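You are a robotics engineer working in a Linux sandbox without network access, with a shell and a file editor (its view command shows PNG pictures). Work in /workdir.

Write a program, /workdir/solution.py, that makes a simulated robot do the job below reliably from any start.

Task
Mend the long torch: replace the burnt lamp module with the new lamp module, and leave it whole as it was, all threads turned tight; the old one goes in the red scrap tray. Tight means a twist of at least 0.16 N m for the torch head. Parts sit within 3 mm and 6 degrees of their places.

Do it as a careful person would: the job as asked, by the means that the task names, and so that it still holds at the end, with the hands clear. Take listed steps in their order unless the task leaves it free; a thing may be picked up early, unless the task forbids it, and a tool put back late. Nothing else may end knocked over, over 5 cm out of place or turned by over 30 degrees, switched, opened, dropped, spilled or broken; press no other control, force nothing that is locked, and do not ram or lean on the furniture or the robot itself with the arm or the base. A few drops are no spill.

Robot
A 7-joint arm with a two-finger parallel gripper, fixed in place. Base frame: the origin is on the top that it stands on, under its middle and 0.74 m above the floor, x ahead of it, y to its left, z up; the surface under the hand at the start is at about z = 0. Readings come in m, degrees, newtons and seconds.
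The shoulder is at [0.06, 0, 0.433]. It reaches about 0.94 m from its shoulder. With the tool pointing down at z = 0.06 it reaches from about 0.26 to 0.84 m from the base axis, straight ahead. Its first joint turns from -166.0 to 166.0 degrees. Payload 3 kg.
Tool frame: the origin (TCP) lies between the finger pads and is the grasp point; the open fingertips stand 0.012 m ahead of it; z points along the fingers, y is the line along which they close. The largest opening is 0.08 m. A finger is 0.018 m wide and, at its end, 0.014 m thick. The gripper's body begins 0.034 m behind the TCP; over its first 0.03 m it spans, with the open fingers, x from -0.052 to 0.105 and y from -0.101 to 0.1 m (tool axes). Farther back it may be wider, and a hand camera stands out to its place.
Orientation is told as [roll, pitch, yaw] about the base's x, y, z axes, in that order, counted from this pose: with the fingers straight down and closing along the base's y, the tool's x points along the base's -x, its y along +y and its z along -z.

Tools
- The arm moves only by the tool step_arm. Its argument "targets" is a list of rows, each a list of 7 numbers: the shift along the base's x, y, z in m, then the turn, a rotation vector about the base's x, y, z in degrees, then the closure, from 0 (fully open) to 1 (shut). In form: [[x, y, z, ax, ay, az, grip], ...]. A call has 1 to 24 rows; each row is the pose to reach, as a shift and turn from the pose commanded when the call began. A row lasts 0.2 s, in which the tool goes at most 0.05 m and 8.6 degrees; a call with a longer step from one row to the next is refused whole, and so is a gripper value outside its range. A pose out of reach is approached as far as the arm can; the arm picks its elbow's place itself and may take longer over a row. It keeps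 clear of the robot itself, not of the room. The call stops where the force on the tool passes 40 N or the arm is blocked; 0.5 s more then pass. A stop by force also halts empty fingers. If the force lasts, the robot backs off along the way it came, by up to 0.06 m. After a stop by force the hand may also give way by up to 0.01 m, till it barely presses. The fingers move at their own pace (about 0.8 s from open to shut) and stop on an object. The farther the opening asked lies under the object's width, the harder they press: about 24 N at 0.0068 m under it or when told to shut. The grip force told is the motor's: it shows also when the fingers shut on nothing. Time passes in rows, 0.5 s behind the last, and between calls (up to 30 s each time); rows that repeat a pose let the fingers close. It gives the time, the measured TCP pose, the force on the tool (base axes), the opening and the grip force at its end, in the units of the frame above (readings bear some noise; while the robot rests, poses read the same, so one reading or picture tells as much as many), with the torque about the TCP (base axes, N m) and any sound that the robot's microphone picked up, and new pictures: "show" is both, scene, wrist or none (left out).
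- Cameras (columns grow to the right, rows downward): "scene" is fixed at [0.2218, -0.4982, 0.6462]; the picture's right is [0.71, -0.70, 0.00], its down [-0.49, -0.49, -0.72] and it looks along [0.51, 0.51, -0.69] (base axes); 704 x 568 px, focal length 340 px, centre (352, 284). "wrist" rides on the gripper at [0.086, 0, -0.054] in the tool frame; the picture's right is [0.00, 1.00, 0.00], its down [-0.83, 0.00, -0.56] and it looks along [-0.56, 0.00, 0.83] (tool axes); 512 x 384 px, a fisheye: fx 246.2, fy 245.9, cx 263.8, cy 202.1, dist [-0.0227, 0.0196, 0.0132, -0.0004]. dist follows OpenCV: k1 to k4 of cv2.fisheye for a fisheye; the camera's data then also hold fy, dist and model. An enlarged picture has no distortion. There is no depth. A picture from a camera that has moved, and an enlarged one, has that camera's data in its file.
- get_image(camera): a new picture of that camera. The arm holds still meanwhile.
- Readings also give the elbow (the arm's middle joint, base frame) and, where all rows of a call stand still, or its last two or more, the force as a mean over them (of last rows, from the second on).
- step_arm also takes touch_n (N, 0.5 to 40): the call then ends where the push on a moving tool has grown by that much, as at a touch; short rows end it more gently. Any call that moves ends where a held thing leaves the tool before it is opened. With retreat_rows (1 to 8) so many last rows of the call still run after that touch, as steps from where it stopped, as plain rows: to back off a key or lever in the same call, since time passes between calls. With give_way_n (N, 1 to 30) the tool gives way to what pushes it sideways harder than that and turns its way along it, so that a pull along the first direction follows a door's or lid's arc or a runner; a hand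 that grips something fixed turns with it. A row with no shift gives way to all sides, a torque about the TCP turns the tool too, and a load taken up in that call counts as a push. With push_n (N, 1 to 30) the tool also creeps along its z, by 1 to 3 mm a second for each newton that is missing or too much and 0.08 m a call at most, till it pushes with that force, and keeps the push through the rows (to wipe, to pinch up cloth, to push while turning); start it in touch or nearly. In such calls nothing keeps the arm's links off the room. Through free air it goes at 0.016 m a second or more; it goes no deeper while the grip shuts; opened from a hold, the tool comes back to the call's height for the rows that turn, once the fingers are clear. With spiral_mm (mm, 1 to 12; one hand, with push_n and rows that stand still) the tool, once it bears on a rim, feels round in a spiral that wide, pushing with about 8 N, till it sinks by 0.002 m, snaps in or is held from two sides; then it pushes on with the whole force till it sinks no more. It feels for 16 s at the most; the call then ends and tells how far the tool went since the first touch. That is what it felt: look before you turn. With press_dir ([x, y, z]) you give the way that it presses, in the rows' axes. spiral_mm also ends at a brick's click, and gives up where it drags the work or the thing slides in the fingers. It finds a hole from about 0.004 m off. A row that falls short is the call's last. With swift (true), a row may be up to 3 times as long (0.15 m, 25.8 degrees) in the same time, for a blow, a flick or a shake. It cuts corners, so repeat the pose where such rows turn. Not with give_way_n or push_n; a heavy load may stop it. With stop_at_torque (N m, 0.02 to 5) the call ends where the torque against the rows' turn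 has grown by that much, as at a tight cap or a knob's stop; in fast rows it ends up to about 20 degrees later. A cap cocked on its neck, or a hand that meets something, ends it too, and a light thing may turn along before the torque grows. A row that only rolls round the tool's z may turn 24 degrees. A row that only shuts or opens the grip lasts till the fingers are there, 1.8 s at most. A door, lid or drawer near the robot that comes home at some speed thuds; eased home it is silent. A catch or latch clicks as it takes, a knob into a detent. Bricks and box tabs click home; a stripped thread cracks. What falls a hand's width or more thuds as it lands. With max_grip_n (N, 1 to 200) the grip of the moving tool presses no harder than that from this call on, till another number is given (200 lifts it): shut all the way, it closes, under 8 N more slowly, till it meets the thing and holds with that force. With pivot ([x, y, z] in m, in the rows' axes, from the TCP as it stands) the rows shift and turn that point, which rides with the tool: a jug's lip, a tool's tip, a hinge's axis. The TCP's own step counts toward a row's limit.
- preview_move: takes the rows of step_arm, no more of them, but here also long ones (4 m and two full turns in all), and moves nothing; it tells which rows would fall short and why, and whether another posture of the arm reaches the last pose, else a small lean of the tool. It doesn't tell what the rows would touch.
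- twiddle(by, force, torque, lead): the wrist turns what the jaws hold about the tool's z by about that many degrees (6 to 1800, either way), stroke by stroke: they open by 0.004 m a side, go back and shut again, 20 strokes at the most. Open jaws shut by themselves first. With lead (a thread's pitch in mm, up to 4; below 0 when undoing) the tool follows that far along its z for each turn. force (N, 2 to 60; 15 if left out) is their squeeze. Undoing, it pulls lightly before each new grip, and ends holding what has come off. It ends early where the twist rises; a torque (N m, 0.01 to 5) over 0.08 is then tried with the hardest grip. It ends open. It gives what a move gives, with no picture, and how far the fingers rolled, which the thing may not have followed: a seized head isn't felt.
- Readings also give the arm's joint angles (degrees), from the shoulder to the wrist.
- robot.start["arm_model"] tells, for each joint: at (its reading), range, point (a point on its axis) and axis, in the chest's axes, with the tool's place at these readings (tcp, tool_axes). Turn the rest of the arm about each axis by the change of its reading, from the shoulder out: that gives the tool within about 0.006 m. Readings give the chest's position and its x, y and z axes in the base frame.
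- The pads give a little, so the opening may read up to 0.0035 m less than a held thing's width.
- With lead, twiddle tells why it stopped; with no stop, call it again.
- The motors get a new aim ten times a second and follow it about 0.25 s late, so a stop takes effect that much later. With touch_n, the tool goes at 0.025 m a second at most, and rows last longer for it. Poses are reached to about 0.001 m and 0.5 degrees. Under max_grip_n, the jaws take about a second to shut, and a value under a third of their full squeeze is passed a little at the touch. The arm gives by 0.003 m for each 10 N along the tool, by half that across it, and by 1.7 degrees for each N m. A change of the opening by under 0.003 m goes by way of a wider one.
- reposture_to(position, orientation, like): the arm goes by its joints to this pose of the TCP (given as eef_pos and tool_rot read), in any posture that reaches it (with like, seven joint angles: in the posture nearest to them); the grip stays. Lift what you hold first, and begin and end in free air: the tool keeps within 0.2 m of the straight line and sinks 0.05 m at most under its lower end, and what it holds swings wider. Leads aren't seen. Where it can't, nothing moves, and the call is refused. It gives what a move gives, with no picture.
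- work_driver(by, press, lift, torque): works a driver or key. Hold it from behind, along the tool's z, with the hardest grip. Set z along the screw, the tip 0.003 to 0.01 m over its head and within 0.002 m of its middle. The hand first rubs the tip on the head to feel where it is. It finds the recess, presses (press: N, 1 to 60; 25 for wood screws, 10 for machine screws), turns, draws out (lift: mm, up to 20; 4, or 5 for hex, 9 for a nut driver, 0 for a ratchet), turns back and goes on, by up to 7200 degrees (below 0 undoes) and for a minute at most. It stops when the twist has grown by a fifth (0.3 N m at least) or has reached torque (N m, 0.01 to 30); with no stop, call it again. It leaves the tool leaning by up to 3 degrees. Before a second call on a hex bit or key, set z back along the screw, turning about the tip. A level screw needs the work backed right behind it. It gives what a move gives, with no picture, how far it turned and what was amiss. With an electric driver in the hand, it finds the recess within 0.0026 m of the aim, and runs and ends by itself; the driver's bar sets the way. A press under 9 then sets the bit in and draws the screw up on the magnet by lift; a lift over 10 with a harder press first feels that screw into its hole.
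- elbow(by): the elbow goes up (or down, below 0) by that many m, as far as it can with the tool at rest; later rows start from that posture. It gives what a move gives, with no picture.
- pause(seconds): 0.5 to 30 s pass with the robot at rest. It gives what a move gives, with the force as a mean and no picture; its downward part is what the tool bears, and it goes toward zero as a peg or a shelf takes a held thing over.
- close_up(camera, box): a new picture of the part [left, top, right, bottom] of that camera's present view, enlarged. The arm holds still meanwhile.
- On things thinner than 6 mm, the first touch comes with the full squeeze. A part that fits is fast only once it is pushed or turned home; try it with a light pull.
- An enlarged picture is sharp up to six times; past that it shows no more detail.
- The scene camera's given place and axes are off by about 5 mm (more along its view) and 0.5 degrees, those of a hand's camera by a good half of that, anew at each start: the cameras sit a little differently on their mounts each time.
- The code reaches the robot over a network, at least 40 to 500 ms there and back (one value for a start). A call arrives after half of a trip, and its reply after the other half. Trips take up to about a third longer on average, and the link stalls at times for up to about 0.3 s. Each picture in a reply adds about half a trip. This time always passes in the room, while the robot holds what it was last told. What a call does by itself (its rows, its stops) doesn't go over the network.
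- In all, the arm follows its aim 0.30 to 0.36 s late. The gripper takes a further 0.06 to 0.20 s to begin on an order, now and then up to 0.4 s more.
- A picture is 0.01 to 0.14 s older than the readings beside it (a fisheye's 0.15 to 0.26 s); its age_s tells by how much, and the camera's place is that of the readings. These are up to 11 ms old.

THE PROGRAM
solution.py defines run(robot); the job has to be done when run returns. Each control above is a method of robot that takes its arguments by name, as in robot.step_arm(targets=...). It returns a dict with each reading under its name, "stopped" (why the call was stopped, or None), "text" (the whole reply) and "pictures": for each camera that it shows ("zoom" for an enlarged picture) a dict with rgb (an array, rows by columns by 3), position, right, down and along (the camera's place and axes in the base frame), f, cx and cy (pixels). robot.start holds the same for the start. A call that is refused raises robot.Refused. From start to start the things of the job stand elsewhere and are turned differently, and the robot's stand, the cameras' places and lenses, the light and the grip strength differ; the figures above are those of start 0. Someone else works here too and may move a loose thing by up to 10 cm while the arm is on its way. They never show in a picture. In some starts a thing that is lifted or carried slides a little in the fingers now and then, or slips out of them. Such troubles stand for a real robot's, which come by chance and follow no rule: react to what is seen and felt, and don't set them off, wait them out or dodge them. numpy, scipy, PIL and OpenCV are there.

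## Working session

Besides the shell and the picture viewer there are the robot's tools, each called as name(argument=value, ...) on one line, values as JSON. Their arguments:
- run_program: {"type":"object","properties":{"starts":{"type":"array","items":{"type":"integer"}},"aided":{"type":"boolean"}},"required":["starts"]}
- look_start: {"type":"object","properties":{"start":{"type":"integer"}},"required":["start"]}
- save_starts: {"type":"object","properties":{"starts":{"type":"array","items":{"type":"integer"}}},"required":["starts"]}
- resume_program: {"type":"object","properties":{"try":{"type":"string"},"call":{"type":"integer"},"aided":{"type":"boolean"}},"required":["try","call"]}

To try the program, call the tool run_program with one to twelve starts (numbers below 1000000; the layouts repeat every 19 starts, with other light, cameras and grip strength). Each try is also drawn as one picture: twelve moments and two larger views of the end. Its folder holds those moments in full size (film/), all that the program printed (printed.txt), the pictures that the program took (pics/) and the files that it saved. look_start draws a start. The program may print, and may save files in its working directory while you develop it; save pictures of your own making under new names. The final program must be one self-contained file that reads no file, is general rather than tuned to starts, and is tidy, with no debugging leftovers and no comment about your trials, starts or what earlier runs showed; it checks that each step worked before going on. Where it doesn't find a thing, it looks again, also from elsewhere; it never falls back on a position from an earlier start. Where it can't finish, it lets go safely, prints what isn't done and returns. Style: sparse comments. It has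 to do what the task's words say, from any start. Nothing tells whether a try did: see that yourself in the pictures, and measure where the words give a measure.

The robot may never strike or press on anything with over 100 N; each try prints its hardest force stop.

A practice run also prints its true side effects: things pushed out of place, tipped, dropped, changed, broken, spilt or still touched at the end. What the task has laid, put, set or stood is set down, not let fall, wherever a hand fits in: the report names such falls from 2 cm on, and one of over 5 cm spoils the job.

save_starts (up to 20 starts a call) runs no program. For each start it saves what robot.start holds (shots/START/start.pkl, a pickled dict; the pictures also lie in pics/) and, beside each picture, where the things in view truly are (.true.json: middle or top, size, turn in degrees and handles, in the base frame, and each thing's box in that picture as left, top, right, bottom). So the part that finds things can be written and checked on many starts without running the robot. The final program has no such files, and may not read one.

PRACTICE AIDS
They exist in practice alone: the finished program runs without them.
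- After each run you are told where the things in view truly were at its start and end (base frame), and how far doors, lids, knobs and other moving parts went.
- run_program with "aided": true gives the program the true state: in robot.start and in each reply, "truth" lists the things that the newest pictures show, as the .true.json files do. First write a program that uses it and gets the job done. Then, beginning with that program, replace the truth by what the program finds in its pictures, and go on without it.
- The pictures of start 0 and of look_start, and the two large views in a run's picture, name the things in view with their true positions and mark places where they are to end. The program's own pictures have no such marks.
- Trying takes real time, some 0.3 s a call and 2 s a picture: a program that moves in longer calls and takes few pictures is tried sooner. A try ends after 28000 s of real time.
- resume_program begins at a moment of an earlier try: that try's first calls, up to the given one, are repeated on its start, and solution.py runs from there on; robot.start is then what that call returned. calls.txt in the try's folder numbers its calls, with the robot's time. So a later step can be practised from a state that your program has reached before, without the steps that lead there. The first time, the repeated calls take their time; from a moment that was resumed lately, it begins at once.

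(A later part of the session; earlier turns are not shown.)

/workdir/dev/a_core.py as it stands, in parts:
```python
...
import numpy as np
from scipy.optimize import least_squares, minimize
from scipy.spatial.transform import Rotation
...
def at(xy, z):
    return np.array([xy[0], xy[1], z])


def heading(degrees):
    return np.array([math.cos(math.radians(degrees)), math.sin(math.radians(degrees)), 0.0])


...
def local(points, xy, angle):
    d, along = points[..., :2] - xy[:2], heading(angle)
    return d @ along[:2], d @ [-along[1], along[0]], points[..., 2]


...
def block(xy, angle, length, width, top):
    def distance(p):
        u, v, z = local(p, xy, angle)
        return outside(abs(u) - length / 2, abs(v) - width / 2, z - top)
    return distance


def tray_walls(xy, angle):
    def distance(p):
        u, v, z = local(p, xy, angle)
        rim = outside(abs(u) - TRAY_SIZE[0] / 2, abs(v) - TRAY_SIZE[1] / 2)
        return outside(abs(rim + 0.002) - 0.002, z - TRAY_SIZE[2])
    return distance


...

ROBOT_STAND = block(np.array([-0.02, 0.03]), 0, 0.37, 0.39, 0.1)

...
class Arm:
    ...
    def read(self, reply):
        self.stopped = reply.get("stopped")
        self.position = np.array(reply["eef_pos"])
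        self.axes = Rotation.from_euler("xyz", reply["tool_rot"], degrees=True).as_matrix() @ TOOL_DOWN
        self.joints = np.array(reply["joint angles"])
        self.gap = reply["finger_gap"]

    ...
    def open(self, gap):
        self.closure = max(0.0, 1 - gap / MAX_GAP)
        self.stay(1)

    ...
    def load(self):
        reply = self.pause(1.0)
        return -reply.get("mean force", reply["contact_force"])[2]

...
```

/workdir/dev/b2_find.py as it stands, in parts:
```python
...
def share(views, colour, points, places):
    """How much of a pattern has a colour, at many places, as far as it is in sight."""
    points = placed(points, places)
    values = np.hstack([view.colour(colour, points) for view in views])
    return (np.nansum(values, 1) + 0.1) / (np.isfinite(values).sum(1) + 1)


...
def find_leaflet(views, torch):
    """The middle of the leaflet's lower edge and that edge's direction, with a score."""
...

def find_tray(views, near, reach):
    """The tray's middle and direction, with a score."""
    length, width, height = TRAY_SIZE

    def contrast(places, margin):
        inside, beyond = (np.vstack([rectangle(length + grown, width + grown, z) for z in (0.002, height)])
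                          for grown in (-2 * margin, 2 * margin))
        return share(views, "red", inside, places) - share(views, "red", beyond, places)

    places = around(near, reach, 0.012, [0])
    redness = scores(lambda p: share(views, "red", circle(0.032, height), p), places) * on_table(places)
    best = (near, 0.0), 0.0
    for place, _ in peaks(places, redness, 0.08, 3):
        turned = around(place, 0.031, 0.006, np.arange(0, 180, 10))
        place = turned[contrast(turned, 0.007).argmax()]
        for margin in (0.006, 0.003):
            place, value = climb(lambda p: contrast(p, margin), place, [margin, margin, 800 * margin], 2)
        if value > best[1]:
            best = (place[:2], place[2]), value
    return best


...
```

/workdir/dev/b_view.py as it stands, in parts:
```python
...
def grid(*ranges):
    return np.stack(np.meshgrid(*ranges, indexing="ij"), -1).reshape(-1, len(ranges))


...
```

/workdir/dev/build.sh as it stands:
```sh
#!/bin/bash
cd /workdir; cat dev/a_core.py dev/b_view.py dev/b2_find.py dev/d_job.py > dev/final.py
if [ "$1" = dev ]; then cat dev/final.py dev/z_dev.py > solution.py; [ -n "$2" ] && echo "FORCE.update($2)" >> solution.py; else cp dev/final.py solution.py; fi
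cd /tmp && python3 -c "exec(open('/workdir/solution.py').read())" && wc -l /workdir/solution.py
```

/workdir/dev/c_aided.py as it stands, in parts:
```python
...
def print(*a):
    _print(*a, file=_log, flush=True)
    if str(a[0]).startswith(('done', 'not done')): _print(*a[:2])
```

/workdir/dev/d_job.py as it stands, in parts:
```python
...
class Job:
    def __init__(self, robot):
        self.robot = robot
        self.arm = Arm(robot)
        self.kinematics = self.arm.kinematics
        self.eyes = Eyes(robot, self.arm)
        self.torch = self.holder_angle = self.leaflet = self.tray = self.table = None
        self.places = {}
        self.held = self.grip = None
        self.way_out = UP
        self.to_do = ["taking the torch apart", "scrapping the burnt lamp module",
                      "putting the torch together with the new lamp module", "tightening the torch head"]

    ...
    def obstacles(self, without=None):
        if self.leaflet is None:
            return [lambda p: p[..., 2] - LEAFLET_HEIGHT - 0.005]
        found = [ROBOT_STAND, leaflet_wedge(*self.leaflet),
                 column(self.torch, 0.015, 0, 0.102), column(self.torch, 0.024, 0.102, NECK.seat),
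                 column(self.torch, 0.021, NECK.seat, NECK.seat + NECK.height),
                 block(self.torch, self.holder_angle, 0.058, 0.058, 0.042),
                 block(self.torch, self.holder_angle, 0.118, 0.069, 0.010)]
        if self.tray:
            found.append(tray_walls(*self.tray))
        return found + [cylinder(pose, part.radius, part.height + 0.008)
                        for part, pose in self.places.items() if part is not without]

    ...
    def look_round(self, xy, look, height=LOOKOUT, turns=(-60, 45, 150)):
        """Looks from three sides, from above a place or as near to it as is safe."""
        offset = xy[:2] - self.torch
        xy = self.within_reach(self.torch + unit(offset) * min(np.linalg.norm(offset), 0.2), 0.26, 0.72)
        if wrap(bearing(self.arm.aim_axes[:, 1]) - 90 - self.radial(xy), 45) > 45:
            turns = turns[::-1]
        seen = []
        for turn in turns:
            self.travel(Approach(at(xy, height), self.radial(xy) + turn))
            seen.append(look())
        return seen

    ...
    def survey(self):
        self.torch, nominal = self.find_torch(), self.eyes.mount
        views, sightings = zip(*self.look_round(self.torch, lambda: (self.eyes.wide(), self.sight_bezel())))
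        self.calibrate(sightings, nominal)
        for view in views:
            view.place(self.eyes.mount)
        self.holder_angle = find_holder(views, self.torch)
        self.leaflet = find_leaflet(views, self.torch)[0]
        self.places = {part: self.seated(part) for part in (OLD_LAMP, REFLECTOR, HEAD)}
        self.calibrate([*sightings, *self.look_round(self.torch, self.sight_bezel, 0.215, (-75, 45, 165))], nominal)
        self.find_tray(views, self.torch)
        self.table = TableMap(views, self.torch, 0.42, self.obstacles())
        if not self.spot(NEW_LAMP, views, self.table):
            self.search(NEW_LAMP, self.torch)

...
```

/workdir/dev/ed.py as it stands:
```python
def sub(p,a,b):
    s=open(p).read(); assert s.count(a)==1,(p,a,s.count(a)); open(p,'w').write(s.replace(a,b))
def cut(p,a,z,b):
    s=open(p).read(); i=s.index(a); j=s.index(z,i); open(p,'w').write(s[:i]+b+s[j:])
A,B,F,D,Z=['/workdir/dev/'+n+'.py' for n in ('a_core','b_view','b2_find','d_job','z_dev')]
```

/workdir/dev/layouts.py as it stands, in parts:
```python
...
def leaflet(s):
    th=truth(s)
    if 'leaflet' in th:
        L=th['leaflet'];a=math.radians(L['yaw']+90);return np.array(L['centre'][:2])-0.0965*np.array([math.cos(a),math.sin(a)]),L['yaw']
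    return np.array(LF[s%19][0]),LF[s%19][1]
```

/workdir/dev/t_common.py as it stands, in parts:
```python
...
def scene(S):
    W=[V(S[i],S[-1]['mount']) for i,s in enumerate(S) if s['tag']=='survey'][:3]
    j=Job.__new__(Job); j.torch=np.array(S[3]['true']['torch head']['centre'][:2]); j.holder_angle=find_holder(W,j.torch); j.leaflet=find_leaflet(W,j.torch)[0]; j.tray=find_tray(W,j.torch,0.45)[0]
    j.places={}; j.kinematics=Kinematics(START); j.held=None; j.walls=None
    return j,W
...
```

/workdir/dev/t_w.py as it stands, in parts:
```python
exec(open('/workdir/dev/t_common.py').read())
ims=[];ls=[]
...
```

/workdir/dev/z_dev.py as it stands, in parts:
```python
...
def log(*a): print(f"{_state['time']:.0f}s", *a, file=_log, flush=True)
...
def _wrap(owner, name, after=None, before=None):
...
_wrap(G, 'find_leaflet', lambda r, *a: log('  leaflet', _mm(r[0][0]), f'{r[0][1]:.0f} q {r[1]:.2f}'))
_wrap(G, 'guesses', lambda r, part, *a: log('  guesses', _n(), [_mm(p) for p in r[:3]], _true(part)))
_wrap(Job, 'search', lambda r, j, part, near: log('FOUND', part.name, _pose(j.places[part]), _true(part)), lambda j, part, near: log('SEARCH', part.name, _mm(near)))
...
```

View /workdir/v/s.png

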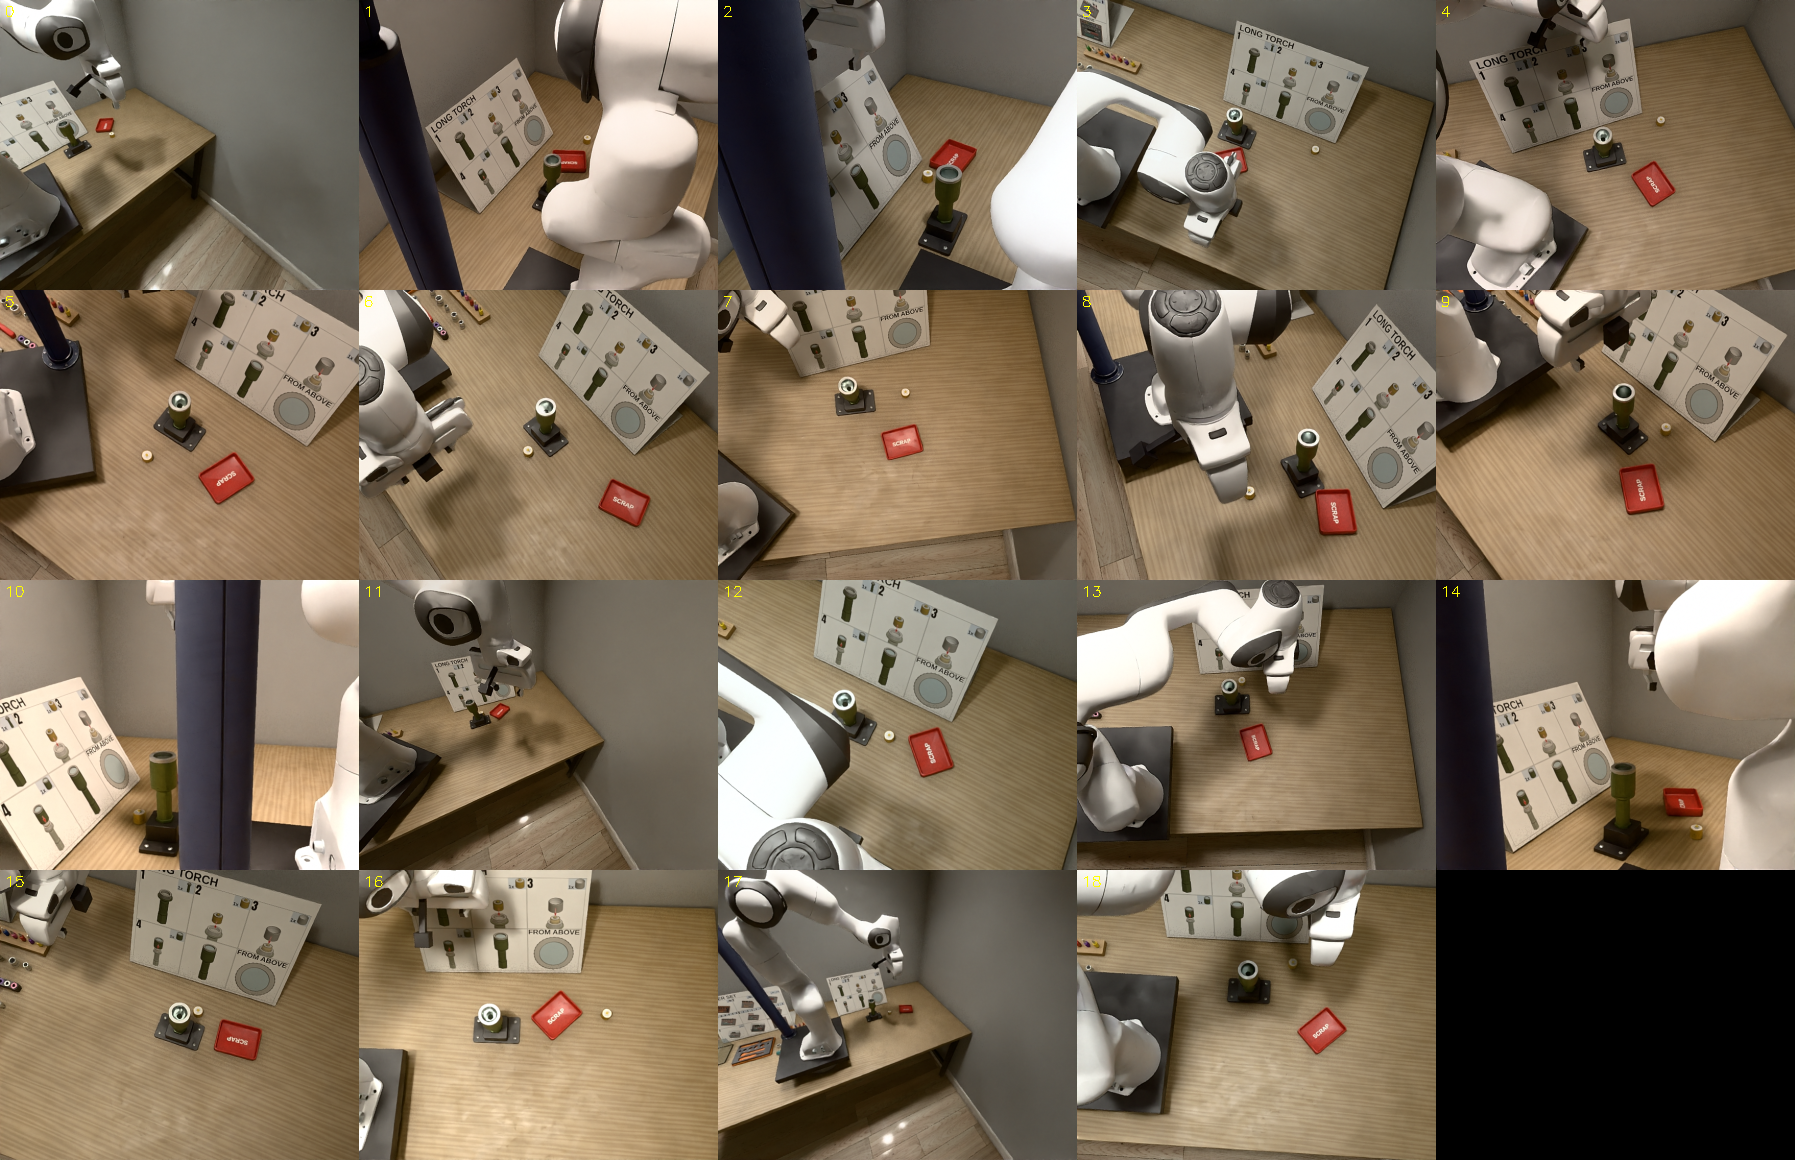

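```bash
cd /workdir/dev; python3 - <<'E'
exec(open('/workdir/dev/ed.py').read())
sub(A,"from scipy.optimize import least_squares, minimize","from scipy.optimize import least_squares")
sub(A,'''ROBOT_STAND = block(''','''def wall_face(xy, angle):
    return lambda p: -local(p, xy, angle)[1]


ROBOT_STAND = block(''')
sub(F,'''def find_tray(views, near, reach):''','''def find_wall(views, torch, angle):
    """A point and the direction of the foot of the wall behind the leaflet, or None."""
    across = np.r_[np.linspace(-0.55, -0.25, 10), np.linspace(0.25, 0.55, 10)]
    places = np.array([[*(torch + back * heading(turn + 90)[:2]), turn]
                       for back in np.arange(0.32, 0.55, 0.005) for turn in angle + np.arange(-12, 13)])
    values = sum(np.sign(margin) * share(views, "grey", grid(across, [margin], [0]), places)
                 for margin in (-0.02, -0.008, 0.008, 0.02)) / 2
    place = places[values.argmax()]
    return (place[:2], place[2]) if values.max() > 0.15 else None


def find_tray(views, near, reach):''')
sub(D,"self.leaflet = self.tray = self.table = None","self.leaflet = self.wall = self.tray = self.table = None")
sub(D,'''        if self.tray:
            found.append(tray_walls(*self.tray))
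''','''        if self.wall:
            found.append(wall_face(*self.wall))
        if self.tray:
            found.append(tray_walls(*self.tray))
''')
sub(D,"min(np.linalg.norm(offset), 0.2), 0.26, 0.72)","min(np.linalg.norm(offset), 0.18), 0.26, 0.72)")
sub(D,'''        self.leaflet = find_leaflet(views, self.torch)[0]
''','''        self.leaflet = find_leaflet(views, self.torch)[0]
        self.wall = find_wall(views, self.torch, self.leaflet[1])
''')
sub(Z,"_wrap(G, 'guesses'","_wrap(G, 'find_wall', lambda r, v, torch, a: log('  wall', r and f'{wall_face(*r)(at(torch, 0)):.3f} {r[1]:.0f}'))\n_wrap(G, 'guesses'")
sub('/workdir/dev/t_common.py',"j.walls=None","j.wall=find_wall(W,j.torch,j.leaflet[1])")
E
cat > t_wall.py <<'E'
exec(open('/workdir/dev/t_common.py').read())
for run in sys.argv[1:]:
    S=load(run); j,W=scene(S)
    print(run, j.wall and f'{wall_face(*j.wall)(at(j.torch, 0)):.3f} {j.wall[1]:.0f}')
E
python3 t_wall.py $(ls /workdir/runs | grep -E '012_|010_')
./build.sh dev "{61:[(NEW_LAMP,'in',0.6,40)],63:[(REFLECTOR,'out',0.1,40)],64:[(HEAD,'out',0.1,40)],65:[(OLD_LAMP,'out',0.5,30)],66:[(NEW_LAMP,'in',0.7,-20)]}"
```

```text
1575 /workdir/solution.pyTraceback (most recent call last):
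  File "/workdir/dev/t_wall.py", line 3, in <module>
    S=load(run); j,W=scene(S)
                     ~~~~~^^^
  File "<string>", line 14, in scene
KeyError: 'mount'
```

```bash
cd /workdir/dev; python3 t_wall.py $(ls /workdir/runs | grep -E '012_')
```

```text
012_start39 0.360 358
012_start42 0.375 315
012_start48 0.375 360
012_start50 0.375 270
012_start51 0.375 0
012_start60 0.375 -0
012_start61 0.375 315
012_start62 0.375 45
012_start63 0.370 -0
012_start64 0.370 314
012_start65 0.375 270
012_start66 0.380 0
```

run_program(starts=[42,48,50,51,60,61,63,64,65,66,71,73], aided=true)

```text
start 42: the program ran to its end; ended at 753 s after 338 calls; force stops 0; side effects: none; picture: runs/013_start42/film.png
truly, at the start (base frame, m): lamp module middle [0.546, -0.133, 0.012], turned -171.0 degrees; reflector middle [0.356, -0.045, 0.146], turned -45.0 degrees; torch head middle [0.356, -0.045, 0.14], turned -45.0 degrees; burnt lamp module middle [0.356, -0.045, 0.128], turned -45.0 degrees; scrap tray top [0.359, -0.21, 0.004], turned 63.0 degrees; leaflet middle [0.445, 0.139, 0.133], turned -40.0 degrees; long torch body middle [0.356, -0.045, 0.066], turned -45.0 degrees; yellow collar bit middle [0.114, 0.346, 0.033], turned -45.0 degrees; purple collar bit middle [0.095, 0.364, 0.033], turned -45.0 degrees
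truly, at the end (base frame, m): lamp module middle [0.356, -0.046, 0.128], turned -170.0 degrees; reflector middle [0.356, -0.046, 0.146], turned -45.0 degrees; torch head middle [0.356, -0.045, 0.14], turned -73.0 degrees; burnt lamp module middle [0.359, -0.209, 0.016], turned -64.0 degrees; scrap tray top [0.359, -0.21, 0.004], turned 63.0 degrees; long torch body middle [0.356, -0.045, 0.066], turned -48.0 degrees; leaflet middle [0.445, 0.139, 0.133], turned -40.0 degrees; red scrap tray middle [0.359, -0.21, 0.011], turned 63.0 degrees
The torch is mended.

start 48: the program ran to its end; ended at 410 s after 241 calls; force stops 0; side effects: none; picture: runs/013_start48/film.png
truly, at the start (base frame, m): lamp module middle [0.282, 0.387, 0.012], turned 12.0 degrees; reflector middle [0.234, 0.32, 0.146], turned 0.0 degrees; torch head middle [0.234, 0.32, 0.14], turned 0.0 degrees; burnt lamp module middle [0.234, 0.32, 0.128], turned 0.0 degrees; scrap tray top [0.466, 0.297, 0.004], turned -154.0 degrees; red scrap tray middle [0.466, 0.297, 0.011], turned -154.0 degrees; long torch body middle [0.234, 0.32, 0.066], turned 0.0 degrees; leaflet middle [0.276, 0.561, 0.133], turned -4.0 degrees
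truly, at the end (base frame, m): lamp module middle [0.234, 0.32, 0.128], turned 6.0 degrees; reflector middle [0.234, 0.319, 0.146], turned 12.0 degrees; torch head middle [0.234, 0.32, 0.14], turned -11.0 degrees; burnt lamp module middle [0.466, 0.298, 0.016], turned -7.0 degrees; scrap tray top [0.466, 0.297, 0.004], turned -154.0 degrees; long torch body middle [0.234, 0.32, 0.066], turned -4.0 degrees; leaflet middle [0.276, 0.561, 0.133], turned -4.0 degrees; red scrap tray middle [0.466, 0.297, 0.011], turned -154.0 degrees
The torch is mended.

start 50: the program ran to its end; ended at 508 s after 271 calls; force stops 0; side effects: none; picture: runs/013_start50/film.png
truly, at the start (base frame, m): lamp module middle [0.281, -0.388, 0.012], turned 156.0 degrees; reflector middle [0.27, -0.284, 0.146], turned -90.0 degrees; torch head middle [0.27, -0.284, 0.14], turned -90.0 degrees; scrap tray top [0.288, -0.499, 0.004], turned 43.0 degrees; long torch body middle [0.27, -0.284, 0.066], turned -90.0 degrees; red scrap tray middle [0.288, -0.499, 0.011], turned 43.0 degrees; leaflet middle [0.494, -0.312, 0.133], turned -92.0 degrees
truly, at the end (base frame, m): lamp module middle [0.27, -0.284, 0.128], turned 70.0 degrees; reflector middle [0.27, -0.284, 0.146], turned 34.0 degrees; torch head middle [0.27, -0.284, 0.14], turned -114.0 degrees; burnt lamp module middle [0.287, -0.503, 0.016], turned -99.0 degrees; scrap tray top [0.288, -0.499, 0.004], turned 43.0 degrees; long torch body middle [0.27, -0.284, 0.066], turned -93.0 degrees; leaflet middle [0.494, -0.312, 0.133], turned -92.0 degrees; red scrap tray middle [0.288, -0.499, 0.011], turned 43.0 degrees
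The torch is mended.

start 51: the program ran to its end; ended at 447 s after 241 calls; force stops 0; side effects: none; picture: runs/013_start51/film.png
truly, at the start (base frame, m): lamp module middle [0.369, 0.403, 0.012], turned -80.0 degrees; reflector middle [0.334, 0.32, 0.146], turned 0.0 degrees; torch head middle [0.334, 0.32, 0.14], turned 0.0 degrees; burnt lamp module middle [0.334, 0.32, 0.128], turned 0.0 degrees; scrap tray top [0.411, 0.18, 0.004], turned -74.0 degrees; long torch body middle [0.334, 0.32, 0.066], turned 0.0 degrees; red scrap tray middle [0.411, 0.18, 0.011], turned -74.0 degrees; leaflet middle [0.426, 0.543, 0.133], turned 2.0 degrees
truly, at the end (base frame, m): lamp module middle [0.334, 0.32, 0.128], turned -98.0 degrees; reflector middle [0.334, 0.32, 0.146], turned 15.0 degrees; torch head middle [0.334, 0.32, 0.14], turned 164.0 degrees; burnt lamp module middle [0.41, 0.181, 0.016], turned -18.0 degrees; scrap tray top [0.411, 0.18, 0.004], turned -74.0 degrees; long torch body middle [0.334, 0.32, 0.066], turned -4.0 degrees; leaflet middle [0.426, 0.543, 0.133], turned 2.0 degrees; red scrap tray middle [0.411, 0.18, 0.011], turned -74.0 degrees
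The torch is mended.

start 60: the program ran to its end; ended at 551 s after 280 calls; force stops 0; side effects: none; picture: runs/013_start60/film.png
truly, at the start (base frame, m): lamp module middle [0.651, 0.362, 0.012], turned -55.0 degrees; reflector middle [0.384, 0.32, 0.146], turned 0.0 degrees; torch head middle [0.384, 0.32, 0.14], turned 0.0 degrees; burnt lamp module middle [0.384, 0.32, 0.128], turned 0.0 degrees; scrap tray top [0.398, 0.214, 0.004], turned -145.0 degrees; long torch body middle [0.384, 0.32, 0.066], turned 0.0 degrees; red scrap tray middle [0.398, 0.214, 0.011], turned -145.0 degrees; leaflet middle [0.5, 0.514, 0.133], turned -1.0 degrees
truly, at the end (base frame, m): lamp module middle [0.384, 0.32, 0.128], turned -38.0 degrees; reflector middle [0.384, 0.32, 0.146], turned -46.0 degrees; torch head middle [0.384, 0.32, 0.14], turned -12.0 degrees; burnt lamp module middle [0.398, 0.214, 0.016], turned 11.0 degrees; scrap tray top [0.398, 0.214, 0.004], turned -145.0 degrees; long torch body middle [0.384, 0.32, 0.066], turned -4.0 degrees; leaflet middle [0.5, 0.514, 0.133], turned -1.0 degrees; red scrap tray middle [0.398, 0.214, 0.011], turned -145.0 degrees
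The torch is mended.

start 61: the program ran to its end; ended at 713 s after 368 calls; force stops 0; side effects: none; picture: runs/013_start61/film.png
truly, at the start (base frame, m): lamp module middle [0.546, -0.133, 0.012], turned -171.0 degrees; reflector middle [0.356, -0.045, 0.146], turned -45.0 degrees; torch head middle [0.356, -0.045, 0.14], turned -45.0 degrees; scrap tray top [0.359, -0.21, 0.004], turned 63.0 degrees; red scrap tray middle [0.359, -0.21, 0.011], turned 63.0 degrees; long torch body middle [0.356, -0.045, 0.066], turned -45.0 degrees
truly, at the end (base frame, m): lamp module middle [0.356, -0.045, 0.128], turned -158.0 degrees; reflector middle [0.356, -0.045, 0.146], turned -31.0 degrees; torch head middle [0.356, -0.045, 0.14], turned -60.0 degrees; burnt lamp module middle [0.358, -0.21, 0.016], turned -67.0 degrees; scrap tray top [0.359, -0.21, 0.004], turned 63.0 degrees; long torch body middle [0.356, -0.045, 0.066], turned -48.0 degrees; leaflet middle [0.445, 0.139, 0.133], turned -40.0 degrees; red scrap tray middle [0.359, -0.21, 0.011], turned 63.0 degrees
The torch is mended.

start 63: the program ran to its end; ended at 513 s after 294 calls; force stops 0; side effects: none; picture: runs/013_start63/film.png
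truly, at the start (base frame, m): lamp module middle [0.446, 0.248, 0.012], turned -48.0 degrees; reflector middle [0.434, 0.32, 0.146], turned 0.0 degrees; torch head middle [0.434, 0.32, 0.14], turned 0.0 degrees; burnt lamp module middle [0.434, 0.32, 0.128], turned 0.0 degrees; scrap tray top [0.712, 0.351, 0.004], turned 23.0 degrees; long torch body middle [0.434, 0.32, 0.066], turned 0.0 degrees; leaflet middle [0.428, 0.565, 0.133], turned -1.0 degrees; red scrap tray middle [0.712, 0.351, 0.011], turned 23.0 degrees
truly, at the end (base frame, m): lamp module middle [0.435, 0.32, 0.128], turned -31.0 degrees; reflector middle [0.435, 0.319, 0.146], turned 45.0 degrees; torch head middle [0.434, 0.32, 0.14], turned 48.0 degrees; burnt lamp module middle [0.715, 0.352, 0.016], turned 1.0 degrees; scrap tray top [0.712, 0.351, 0.004], turned 23.0 degrees; long torch body middle [0.434, 0.32, 0.066], turned -2.0 degrees; leaflet middle [0.428, 0.565, 0.133], turned -1.0 degrees; red scrap tray middle [0.712, 0.351, 0.011], turned 23.0 degrees
The torch is mended.

start 64: the program ran to its end; ended at 858 s after 377 calls; force stops 0; side effects: none; picture: runs/013_start64/film.png
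truly, at the start (base frame, m): lamp module middle [0.615, -0.15, 0.012], turned 52.0 degrees; reflector middle [0.498, -0.045, 0.146], turned -45.0 degrees; torch head middle [0.498, -0.045, 0.14], turned -45.0 degrees; burnt lamp module middle [0.498, -0.045, 0.128], turned -45.0 degrees; scrap tray top [0.488, -0.234, 0.004], turned -37.0 degrees; leaflet middle [0.681, 0.09, 0.133], turned -37.0 degrees; long torch body middle [0.498, -0.045, 0.066], turned -45.0 degrees
truly, at the end (base frame, m): lamp module middle [0.498, -0.045, 0.128], turned 71.0 degrees; reflector middle [0.498, -0.045, 0.146], turned -11.0 degrees; torch head middle [0.498, -0.045, 0.14], turned -15.0 degrees; burnt lamp module middle [0.49, -0.238, 0.016], turned -54.0 degrees; scrap tray top [0.488, -0.235, 0.004], turned -37.0 degrees; long torch body middle [0.498, -0.045, 0.066], turned -49.0 degrees; leaflet middle [0.681, 0.09, 0.133], turned -37.0 degrees; red scrap tray middle [0.488, -0.235, 0.011], turned -37.0 degrees
The torch is mended.

start 65: the program ran to its end; ended at 443 s after 226 calls; force stops 0; side effects: torch burnt was dropped, not set down; picture: runs/013_start65/film.png
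truly, at the start (base frame, m): lamp module middle [0.074, -0.284, 0.012], turned -173.0 degrees; reflector middle [0.22, -0.284, 0.146], turned -90.0 degrees; torch head middle [0.22, -0.284, 0.14], turned -90.0 degrees; scrap tray top [0.244, -0.411, 0.004], turned -111.0 degrees; long torch body middle [0.22, -0.284, 0.066], turned -90.0 degrees; red scrap tray middle [0.244, -0.411, 0.011], turned -111.0 degrees
truly, at the end (base frame, m): lamp module middle [0.074, -0.284, 0.012], turned -173.0 degrees; reflector middle [0.315, -0.229, 0.014], turned -68.0 degrees; torch head middle [0.09, -0.452, 0.028], turned -72.0 degrees; burnt lamp module middle [0.041, -0.196, 0.013], turned -134.0 degrees; scrap tray top [0.244, -0.411, 0.004], turned -111.0 degrees; long torch body middle [0.22, -0.284, 0.066], turned -87.0 degrees; red scrap tray middle [0.244, -0.411, 0.011], turned -111.0 degrees
Stopped, because the hand does not fit round the burnt lamp module. Not done: scrapping the burnt lamp module; putting the torch together with the new lamp module; tightening the torch head.

start 66: the program ran to its end; ended at 691 s after 354 calls; force stops 0; side effects: none; picture: runs/013_start66/film.png
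truly, at the start (base frame, m): lamp module middle [0.456, 0.301, 0.012], turned 18.0 degrees; reflector middle [0.384, 0.22, 0.146], turned 0.0 degrees; torch head middle [0.384, 0.22, 0.14], turned 0.0 degrees; burnt lamp module middle [0.384, 0.22, 0.128], turned 0.0 degrees; scrap tray top [0.53, 0.142, 0.004], turned 147.0 degrees; leaflet middle [0.35, 0.461, 0.133], turned 1.0 degrees; yellow collar bit middle [-0.064, 0.325, 0.033], turned 0.0 degrees; purple collar bit middle [-0.09, 0.325, 0.033], turned 0.0 degrees; long torch body middle [0.384, 0.22, 0.066], turned 0.0 degrees; red collar bit middle [-0.116, 0.325, 0.033], turned 0.0 degrees; ten millimetre socket middle [-0.075, 0.255, 0.014], turned 0.0 degrees; pink collar bit middle [-0.142, 0.325, 0.033], turned 0.0 degrees
truly, at the end (base frame, m): lamp module middle [0.384, 0.22, 0.128], turned 101.0 degrees; reflector middle [0.384, 0.219, 0.146], turned -137.0 degrees; torch head middle [0.384, 0.22, 0.14], turned 15.0 degrees; burnt lamp module middle [0.53, 0.14, 0.016], turned -14.0 degrees; scrap tray top [0.53, 0.142, 0.004], turned 147.0 degrees; long torch body middle [0.384, 0.22, 0.066], turned -4.0 degrees; leaflet middle [0.35, 0.461, 0.133], turned 1.0 degrees; red scrap tray middle [0.53, 0.142, 0.011], turned 147.0 degrees
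The torch is mended.

start 71: the program ran to its end; ended at 449 s after 236 calls; force stops 0; side effects: none; picture: runs/013_start71/film.png
truly, at the start (base frame, m): lamp module middle [0.428, 0.192, 0.012], turned 65.0 degrees; reflector middle [0.334, 0.32, 0.146], turned 0.0 degrees; torch head middle [0.334, 0.32, 0.14], turned 0.0 degrees; burnt lamp module middle [0.334, 0.32, 0.128], turned 0.0 degrees; scrap tray top [0.545, 0.267, 0.004], turned 28.0 degrees; long torch body middle [0.334, 0.32, 0.066], turned 0.0 degrees; leaflet middle [0.401, 0.574, 0.133], turned -2.0 degrees
truly, at the end (base frame, m): lamp module middle [0.334, 0.32, 0.128], turned 94.0 degrees; reflector middle [0.334, 0.319, 0.146], turned 12.0 degrees; torch head middle [0.334, 0.32, 0.14], turned 162.0 degrees; burnt lamp module middle [0.546, 0.269, 0.016], turned -2.0 degrees; scrap tray top [0.545, 0.267, 0.004], turned 28.0 degrees; long torch body middle [0.334, 0.32, 0.066], turned -4.0 degrees; leaflet middle [0.401, 0.574, 0.133], turned -2.0 degrees; red scrap tray middle [0.545, 0.267, 0.011], turned 28.0 degrees
The torch is mended.

start 73: the program ran to its end; ended at 507 s after 241 calls; force stops 0; side effects: none; picture: runs/013_start73/film.png
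truly, at the start (base frame, m): lamp module middle [0.268, -0.619, 0.012], turned -78.0 degrees; reflector middle [0.22, -0.334, 0.146], turned -90.0 degrees; torch head middle [0.22, -0.334, 0.14], turned -90.0 degrees; burnt lamp module middle [0.22, -0.334, 0.128], turned -90.0 degrees; scrap tray top [0.262, -0.489, 0.004], turned -46.0 degrees; leaflet middle [0.476, -0.341, 0.133], turned -89.0 degrees; long torch body middle [0.22, -0.334, 0.066], turned -90.0 degrees
truly, at the end (base frame, m): lamp module middle [0.22, -0.334, 0.128], turned -63.0 degrees; reflector middle [0.22, -0.333, 0.146], turned -77.0 degrees; torch head middle [0.22, -0.334, 0.14], turned -103.0 degrees; burnt lamp module middle [0.26, -0.49, 0.016], turned -50.0 degrees; scrap tray top [0.262, -0.489, 0.004], turned -46.0 degrees; long torch body middle [0.22, -0.334, 0.066], turned -94.0 degrees; leaflet middle [0.476, -0.341, 0.133], turned -89.0 degrees; red scrap tray middle [0.262, -0.489, 0.011], turned -46.0 degrees
The torch is mended.
```

```bash
cd /workdir/runs; for s in 65 42; do echo == $s; cut -c1-190 013_start$s/log.txt | grep -v "force on the tool changed" | grep -v "   free "; done
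```

```text
== 65
5s   nearby #1 bezel [218.5, -284.7, 164.0] tilt 0 dir 0 q 0.64 true [0.22, -0.284, 0.14] tilt 0 yaw -90.0
11s   bezel #3 [218.6, -281.9, 167.2] tilt 0 dir 0 q 0.75
16s   bezel #5 [218.1, -286.0, 167.7] tilt 0 dir 0 q 0.73
22s   bezel #7 [222.2, -284.9, 166.5] tilt 0 dir 0 q 0.75
22s torch [219.9, -284.1] true [0.22, -0.284, 0.14] tilt 0 yaw -90.0
22s   leaflet [371.1, -237.6] 267 q 0.85
22s   wall 0.375 270
27s   bezel #8 [220.4, -284.4, 163.7] tilt 0 dir 0 q 0.77
32s   bezel #9 [219.6, -284.0, 163.7] tilt 0 dir 0 q 0.78
38s   bezel #10 [220.2, -283.4, 163.4] tilt 0 dir 0 q 0.78
38s torch [220.0, -284.0] true [0.22, -0.284, 0.14] tilt 0 yaw -90.0
38s   tray #10 [245.5, -410.0] 69 q 0.60 [0.244, -0.411, 0.004]
38s   guesses #10 [[73.0, -284.0], [263.4, -404.8], [265.5, -399.2]] true [0.074, -0.284, 0.012] tilt 0 yaw -173.0
64s     marks 0.43 [73.5, -283.7, 11.4] tilt 0 dir 0
64s     marks 0.00 [73.5, -283.7, 11.4] tilt 180 dir -180
64s   inspected True [73.5, -283.7, 11.4] tilt 0 dir 0 true [0.074, -0.284, 0.012] tilt 0 yaw -173.0
140s   load 0.8
143s   held #14 torch head moved [-0.4, -0.0, 0.5] [221.1, -283.9, 202.5] tilt 0 dir 41 q 0.70 true [0.221, -0.285, 0.203] tilt 0 yaw -9.0
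150s    stop: the held thing left the tool; the commanded pose is now the measured one [-0.2, -0.3, -0.1]
150s    sound: None .0, 0.0], [0.0, 0.0, 1.0]] heard: thud stopped: the held thing left the tool; the commanded pose is now the measured one
153s SEARCH torch head [314.6, -228.9, 229.7]
168s   tray #17 [245.5, -410.7] 69 q 0.59 [0.244, -0.411, 0.004]
168s   guesses #17 [[281.6, -182.8], [265.0, -401.0], [262.0, -399.2]] true [0.279, -0.178, 0.025] tilt 90 yaw -150.0
200s     marks 0.14 [279.5, -178.7, 24.3] tilt 90 dir 120
200s     marks -0.10 [279.5, -178.7, 24.3] tilt 90 dir -60
200s   inspected True [279.5, -178.7, 24.3] tilt 90 dir 120 true [0.279, -0.178, 0.025] tilt 90 yaw -150.0
200s FOUND torch head [279.5, -178.7, 24.3] tilt 90 dir 120 true [0.279, -0.178, 0.025] tilt 90 yaw -150.0
200s grasp torch head turn 148 lean -10 slanted False gap 0.073
210s   nearby #22 torch head [279.3, -178.0, 24.3] tilt 90 dir 120 q 0.65 true [0.279, -0.178, 0.025] tilt 90 yaw -150.0
225s   held #23 torch head moved [0.6, 0.0, 11.7] [277.0, -177.7, 52.2] tilt 90 dir 108 q 0.54 true [0.277, -0.178, 0.053] tilt 90 yaw -161.0
243s   held #25 torch head moved [-0.2, -0.0, 0.2] [84.8, -443.8, 100.9] tilt 75 dir -57 q 0.63 true [0.084, -0.443, 0.101] tilt 75 yaw 77.0
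249s   touched [-0.7, -0.0, 10.8]
252s   nearby #26 torch head [82.0, -441.9, 27.5] tilt 0 dir 0 q 0.09 true [0.084, -0.444, 0.025] tilt 90 yaw 34.0
277s     marks 0.06 [84.1, -444.6, 24.3] tilt 90 dir 124
277s     marks 0.20 [84.1, -444.6, 24.3] tilt 90 dir -56
277s   inspected True [84.1, -444.6, 24.3] tilt 90 dir -56 true [0.084, -0.444, 0.025] tilt 90 yaw 34.0
277s set down True [85.0, -444.8] lean -25
277s grasp torch head turn 211 lean -25 slanted False gap 0.073
282s   nearby #31 torch head [82.9, -443.1, 24.3] tilt 90 dir -56 q 0.67 true [0.084, -0.444, 0.025] tilt 90 yaw 34.0
295s   held #32 torch head moved [1.1, -0.0, 0.6] [82.9, -443.7, 62.4] tilt 89 dir -56 q 0.66 true [0.084, -0.445, 0.063] tilt 90 yaw 34.0
308s   held #34 torch head moved [-0.8, 0.0, -0.6] [85.4, -446.1, 104.1] tilt 22 dir 124 q 0.74 true [0.085, -0.445, 0.105] tilt 20 yaw -73.0
314s   touched [-0.1, 0.2, 10.1]
318s   nearby #35 torch head [90.0, -452.2, 27.5] tilt 0 dir 0 q 0.70 true [0.09, -0.452, 0.028] tilt 0 yaw -72.0
318s set down True [85.0, -444.8] lean 45
318s grasp reflector turn 30 lean 0.0 slanted False gap 0.061
325s   nearby #36 reflector [220.2, -284.0, 146.0] tilt 0 dir 0 q 0.57 true [0.22, -0.284, 0.146] tilt 0 yaw -86.0
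336s close reflector True 0.0376
340s   held #37 reflector moved [-0.5, -0.0, 0.8] [220.5, -283.9, 185.5] tilt 1 dir -31 q 0.50 true [0.22, -0.283, 0.186] tilt 0 yaw -86.0
344s   held #39 reflector moved [0.0, -0.0, -0.1] [316.1, -229.6, 83.7] tilt 0 dir 131 q 0.57 true [0.315, -0.229, 0.084] tilt 1 yaw -68.0
350s   touched [0.0, -0.4, 11.4]
354s   nearby #40 reflector [314.6, -229.1, 14.0] tilt 0 dir 0 q 0.54 true [0.315, -0.229, 0.014] tilt 0 yaw -68.0
354s set down True [315.3, -229.0] lean -1
354s grasp burnt lamp module turn 30 lean 0.0 slanted False gap 0.042
360s   nearby #41 burnt lamp module [220.2, -284.1, 127.4] tilt 0 dir 0 q 0.51 true [0.22, -0.284, 0.128] tilt 0 yaw -86.0
371s close burnt lamp module True 0.0248
381s FORCED DROP burnt lamp module [232.5, -347.1]
382s    sound: None -200.0] chest position: [0.0001, 0.0, 0.433] chest axes: [[1.0, 0.0, 0.0], [0.0, 1.0, 0.0], [0.0, 0.0, 1.0]] heard: thud
389s SEARCH burnt lamp module [233.1, -346.6, 200.9]
404s   tray #44 [244.8, -410.7] 68 q 0.69 [0.244, -0.411, 0.004]
404s   guesses #44 [[43.2, -199.2], [525.0, -471.4], [582.8, -480.4]] true [0.041, -0.196, 0.013] tilt 90 yaw -134.0
433s     marks 0.03 [41.2, -197.8, 12.8] tilt 90 dir 135
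433s     marks 0.15 [41.2, -197.8, 12.8] tilt 90 dir -45
433s   inspected True [41.2, -197.8, 12.8] tilt 90 dir -45 true [0.041, -0.196, 0.013] tilt 90 yaw -134.0
433s FOUND burnt lamp module [41.2, -197.8, 12.8] tilt 90 dir -45 true [0.041, -0.196, 0.013] tilt 90 yaw -134.0
443s cpu 71
== 42
5s   nearby #1 bezel [355.6, -45.0, 164.0] tilt 0 dir 0 q 0.54 true [0.356, -0.045, 0.14] tilt 0 yaw -45.0
12s   bezel #3 [355.3, -42.1, 169.5] tilt 0 dir 0 q 0.74
19s   bezel #5 [353.6, -47.1, 169.5] tilt 0 dir 0 q 0.73
27s   bezel #7 [358.8, -47.6, 169.9] tilt 0 dir 0 q 0.71
27s torch [356.3, -45.3] true [0.356, -0.045, 0.14] tilt 0 yaw -45.0
27s   leaflet [385.3, 67.6] 320 q 0.76
27s   wall 0.370 315
34s   bezel #8 [356.0, -45.4, 163.4] tilt 0 dir 0 q 0.76
44s   bezel #9 [356.3, -44.6, 163.5] tilt 0 dir 0 q 0.76
53s   bezel #10 [356.9, -45.5, 163.3] tilt 0 dir 0 q 0.79
53s torch [356.3, -45.2] true [0.356, -0.045, 0.14] tilt 0 yaw -45.0
53s   tray #10 [358.6, -209.5] 63 q 0.58 [0.359, -0.21, 0.004]
53s   guesses #10 [[544.5, -134.8], [134.3, 338.3], [394.4, -176.2]] true [0.546, -0.133, 0.012] tilt 0 yaw -171.0
79s   WRONG COLOUR new lamp module
79s     marks 0.48 [546.3, -133.4, 11.4] tilt 0 dir 0
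79s     marks 0.00 [546.3, -133.4, 11.4] tilt 180 dir -180
79s   inspected True [546.3, -133.4, 11.4] tilt 0 dir 0 true [0.546, -0.133, 0.012] tilt 0 yaw -171.0
166s   load 0.8
169s   held #14 torch head moved [-0.2, 0.0, 0.6] [355.8, -44.6, 202.9] tilt 0 dir 102 q 0.67 true [0.356, -0.045, 0.204] tilt 0 yaw 35.0
179s   held #16 torch head moved [0.1, -0.0, -0.2] [225.5, -270.2, 97.8] tilt 0 dir 152 q 0.71 true [0.225, -0.27, 0.099] tilt 0 yaw -122.0
187s   touched [-0.3, 0.1, 11.2]
191s   nearby #17 torch head [225.4, -270.3, 27.5] tilt 0 dir 0 q 0.74 true [0.226, -0.27, 0.028] tilt 0 yaw -122.0
191s set down True [226.3, -270.4] lean 0
191s grasp reflector turn 30 lean 0.0 slanted False gap 0.061
204s   nearby #18 reflector [356.8, -46.3, 146.0] tilt 0 dir 0 q 0.51 true [0.357, -0.046, 0.146] tilt 0 yaw -41.0
213s close reflector True 0.0376
219s   held #19 reflector moved [-1.2, -0.0, 0.4] [357.9, -45.6, 186.0] tilt 0 dir -120 q 0.55 true [0.357, -0.046, 0.187] tilt 0 yaw -41.0
228s    stop: stopped in row 9: the held thing left the tool; the commanded pose is now the measured one [-0.3, 0.3, -0.3]
228s    sound: None  [0.0, 0.0, 1.0]] heard: thud stopped in row 9: the held thing left the tool; the commanded pose is now the measured one
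231s SEARCH reflector [485.2, -270.3, 133.4]
250s   tray #22 [357.8, -209.5] 63 q 0.72 [0.359, -0.21, 0.004]
250s   guesses #22 [[483.7, -270.3], [372.8, -228.2], [337.5, -210.3]] true [0.486, -0.27, 0.014] tilt 0 yaw -75.0
272s     marks 0.45 [485.8, -270.1, 14.0] tilt 0 dir 0
272s     marks 0.11 [485.8, -270.1, 14.0] tilt 180 dir -180
272s   inspected True [485.8, -270.1, 14.0] tilt 0 dir 0 true [0.486, -0.27, 0.014] tilt 0 yaw -75.0
272s FOUND reflector [485.8, -270.1, 14.0] tilt 0 dir 0 true [0.486, -0.27, 0.014] tilt 0 yaw -75.0
272s grasp reflector turn 30 lean 0 slanted False gap 0.061
284s   nearby #26 reflector [486.1, -270.3, 14.0] tilt 0 dir 0 q 0.63 true [0.486, -0.27, 0.014] tilt 0 yaw -75.0
293s close reflector True 0.0364
298s   held #27 reflector moved [-0.7, -0.0, 0.7] [486.9, -270.7, 52.9] tilt 1 dir 178 q 0.56 true [0.486, -0.271, 0.054] tilt 0 yaw -75.0
303s    stop: stopped in row 1: the held thing left the tool; the commanded pose is now the measured one [0.2, 0.0, -0.1]
307s SEARCH reflector [485.3, -270.6, 87.6]
325s   tray #30 [358.6, -209.5] 63 q 0.72 [0.359, -0.21, 0.004]
325s   guesses #30 [[498.8, -284.9], [373.6, -228.2], [337.6, -210.6]] true [0.501, -0.286, 0.014] tilt 0 yaw -79.0
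348s     marks 0.38 [500.6, -285.9, 14.0] tilt 0 dir 0
348s     marks 0.15 [500.6, -285.9, 14.0] tilt 180 dir -180
348s   inspected True [500.6, -285.9, 14.0] tilt 0 dir 0 true [0.501, -0.286, 0.014] tilt 0 yaw -79.0
348s FOUND reflector [500.6, -285.9, 14.0] tilt 0 dir 0 true [0.501, -0.286, 0.014] tilt 0 yaw -79.0
348s grasp reflector turn 30 lean 0 slanted False gap 0.061
359s   nearby #34 reflector [500.8, -286.0, 14.0] tilt 0 dir 0 q 0.62 true [0.501, -0.286, 0.014] tilt 0 yaw -79.0
368s close reflector True 0.0366
373s   held #35 reflector moved [-0.2, -0.0, 0.4] [501.5, -285.8, 53.7] tilt 1 dir 6 q 0.57 true [0.501, -0.286, 0.054] tilt 0 yaw -79.0
379s   held #37 reflector moved [0.0, 0.0, 0.0] [486.8, -270.4, 84.1] tilt 0 dir 178 q 0.57 true [0.486, -0.27, 0.085] tilt 1 yaw -78.0
387s   touched [-0.1, -0.3, 11.5]
392s   nearby #38 reflector [486.1, -270.6, 14.0] tilt 0 dir 0 q 0.64 true [0.486, -0.271, 0.014] tilt 0 yaw -78.0
392s set down True [486.3, -270.4] lean -0
392s grasp burnt lamp module turn 30 lean 0.0 slanted False gap 0.042
404s   nearby #39 burnt lamp module [356.9, -45.6, 127.4] tilt 0 dir 0 q 0.53 true [0.357, -0.046, 0.128] tilt 0 yaw -41.0
417s close burnt lamp module True 0.0246
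423s    stop: stopped in row 5: the held thing left the tool; the commanded pose is now the measured one [0.8, 0.5, 0.3]
427s SEARCH burnt lamp module [356.1, -46.2, 289.5]
445s     marks 0.31 [359.3, -32.3, 135.8] tilt 0 dir 0
445s     marks 0.00 [359.3, -32.3, 135.8] tilt 180 dir -180
445s   inspected True [359.3, -32.3, 135.8] tilt 0 dir 0 true [0.359, -0.032, 0.136] tilt 0 yaw -35.0
445s FOUND burnt lamp module [359.3, -32.3, 135.8] tilt 0 dir 0 true [0.359, -0.032, 0.136] tilt 0 yaw -35.0
445s grasp burnt lamp module turn 30 lean 0.0 slanted False gap 0.042
458s   nearby #43 burnt lamp module [358.7, -32.3, 135.8] tilt 0 dir 0 q 0.55 true [0.359, -0.032, 0.136] tilt 0 yaw -35.0
467s close burnt lamp module True 0.0249
479s   tray #44 [357.1, -211.7] 63 q 0.67 [0.359, -0.21, 0.004]
479s   held #45 burnt lamp module moved [-0.6, 0.0, 0.8] [358.3, -209.1, 104.2] tilt 1 dir 175 q 0.55 true [0.358, -0.209, 0.106] tilt 0 yaw -64.0
488s   touched [0.0, 0.2, 11.7]
492s   nearby #46 burnt lamp module [358.6, -209.4, 15.4] tilt 0 dir 0 q 0.64 true [0.359, -0.209, 0.016] tilt 0 yaw -64.0
492s set down True [358.6, -209.5] lean 0
492s grasp new lamp module turn 45 lean 0 slanted False gap 0.042
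499s   nearby #47 new lamp module [546.4, -133.6, 11.4] tilt 0 dir 0 q 0.77 true [0.546, -0.133, 0.012] tilt 0 yaw -171.0
510s close new lamp module True 0.0251
523s   nearby #48 neck [356.3, -45.1, 118.8] tilt 0 dir 0 q 0.56 true [0.356, -0.045, 0.066] tilt 0 yaw -43.0
523s   held #49 new lamp module moved [-0.6, -0.0, 0.7] [356.3, -45.6, 185.2] tilt 1 dir -144 q 0.55 true [0.356, -0.046, 0.187] tilt 0 yaw -164.0
528s   held #50 new lamp module moved [0.2, 0.0, -0.1] [356.2, -45.2, 139.3] tilt 0 dir 36 q 0.60 true [0.356, -0.046, 0.141] tilt 1 yaw -164.0
532s   touched [0.3, 0.2, 3.6]
537s   nearby #51 new lamp module [355.9, -45.5, 127.4] tilt 0 dir 0 q 0.68 true [0.356, -0.045, 0.128] tilt 0 yaw -164.0
537s put on neck True
537s grasp reflector turn 30 lean 0 slanted False gap 0.061
548s   nearby #52 reflector [486.0, -271.0, 14.0] tilt 0 dir 0 q 0.62 true [0.486, -0.271, 0.014] tilt 0 yaw -78.0
557s close reflector True 0.0367
570s   nearby #53 new lamp module [355.9, -45.6, 127.4] tilt 0 dir 0 q 0.67 true [0.356, -0.045, 0.128] tilt 0 yaw -164.0
570s   held #54 reflector moved [-0.8, 0.0, 0.7] [357.1, -45.4, 206.0] tilt 0 dir 51 q 0.60 true [0.357, -0.046, 0.207] tilt 0 yaw -39.0
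578s   held #55 reflector moved [-0.2, -0.0, 0.1] [355.8, -44.5, 160.3] tilt 0 dir -144 q 0.53 true [0.355, -0.045, 0.161] tilt 0 yaw -39.0
583s   touched [-0.2, -0.5, 3.2]
588s   nearby #56 reflector [355.0, -45.3, 146.0] tilt 0 dir 0 q 0.57 true [0.355, -0.045, 0.146] tilt 0 yaw -39.0
588s put on new lamp module True
588s grasp torch head turn 30 lean 0 slanted False gap 0.073
600s   nearby #57 torch head [225.4, -270.1, 27.5] tilt 0 dir 0 q 0.74 true [0.226, -0.27, 0.028] tilt 0 yaw -122.0
624s   nearby #58 reflector [355.3, -45.3, 146.0] tilt 0 dir 0 q 0.52 true [0.355, -0.045, 0.146] tilt 0 yaw -39.0
624s   held #59 torch head moved [-0.8, -0.0, 0.7] [358.2, -44.0, 240.3] tilt 0 dir -144 q 0.73 true [0.358, -0.044, 0.241] tilt 0 yaw -57.0
629s   held #60 torch head moved [0.2, -0.0, -0.1] [356.5, -45.1, 194.7] tilt 0 dir 171 q 0.72 true [0.356, -0.045, 0.196] tilt 0 yaw -57.0
638s   touched [-0.1, 0.0, 7.8]
715s    stop: stopped in row 5: the torque grew by the amount asked; the commanded pose is now the measu [1.9, -1.8, -0.3]
720s   twist -0.06
726s   twist 0.01
732s   twist 0.24
737s   twist 0.18
744s   twist 0.29
748s   bezel #61 [356.5, -45.7, 164.2] tilt 0 dir 0 q 0.81
748s put on reflector True
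753s cpu 57
```

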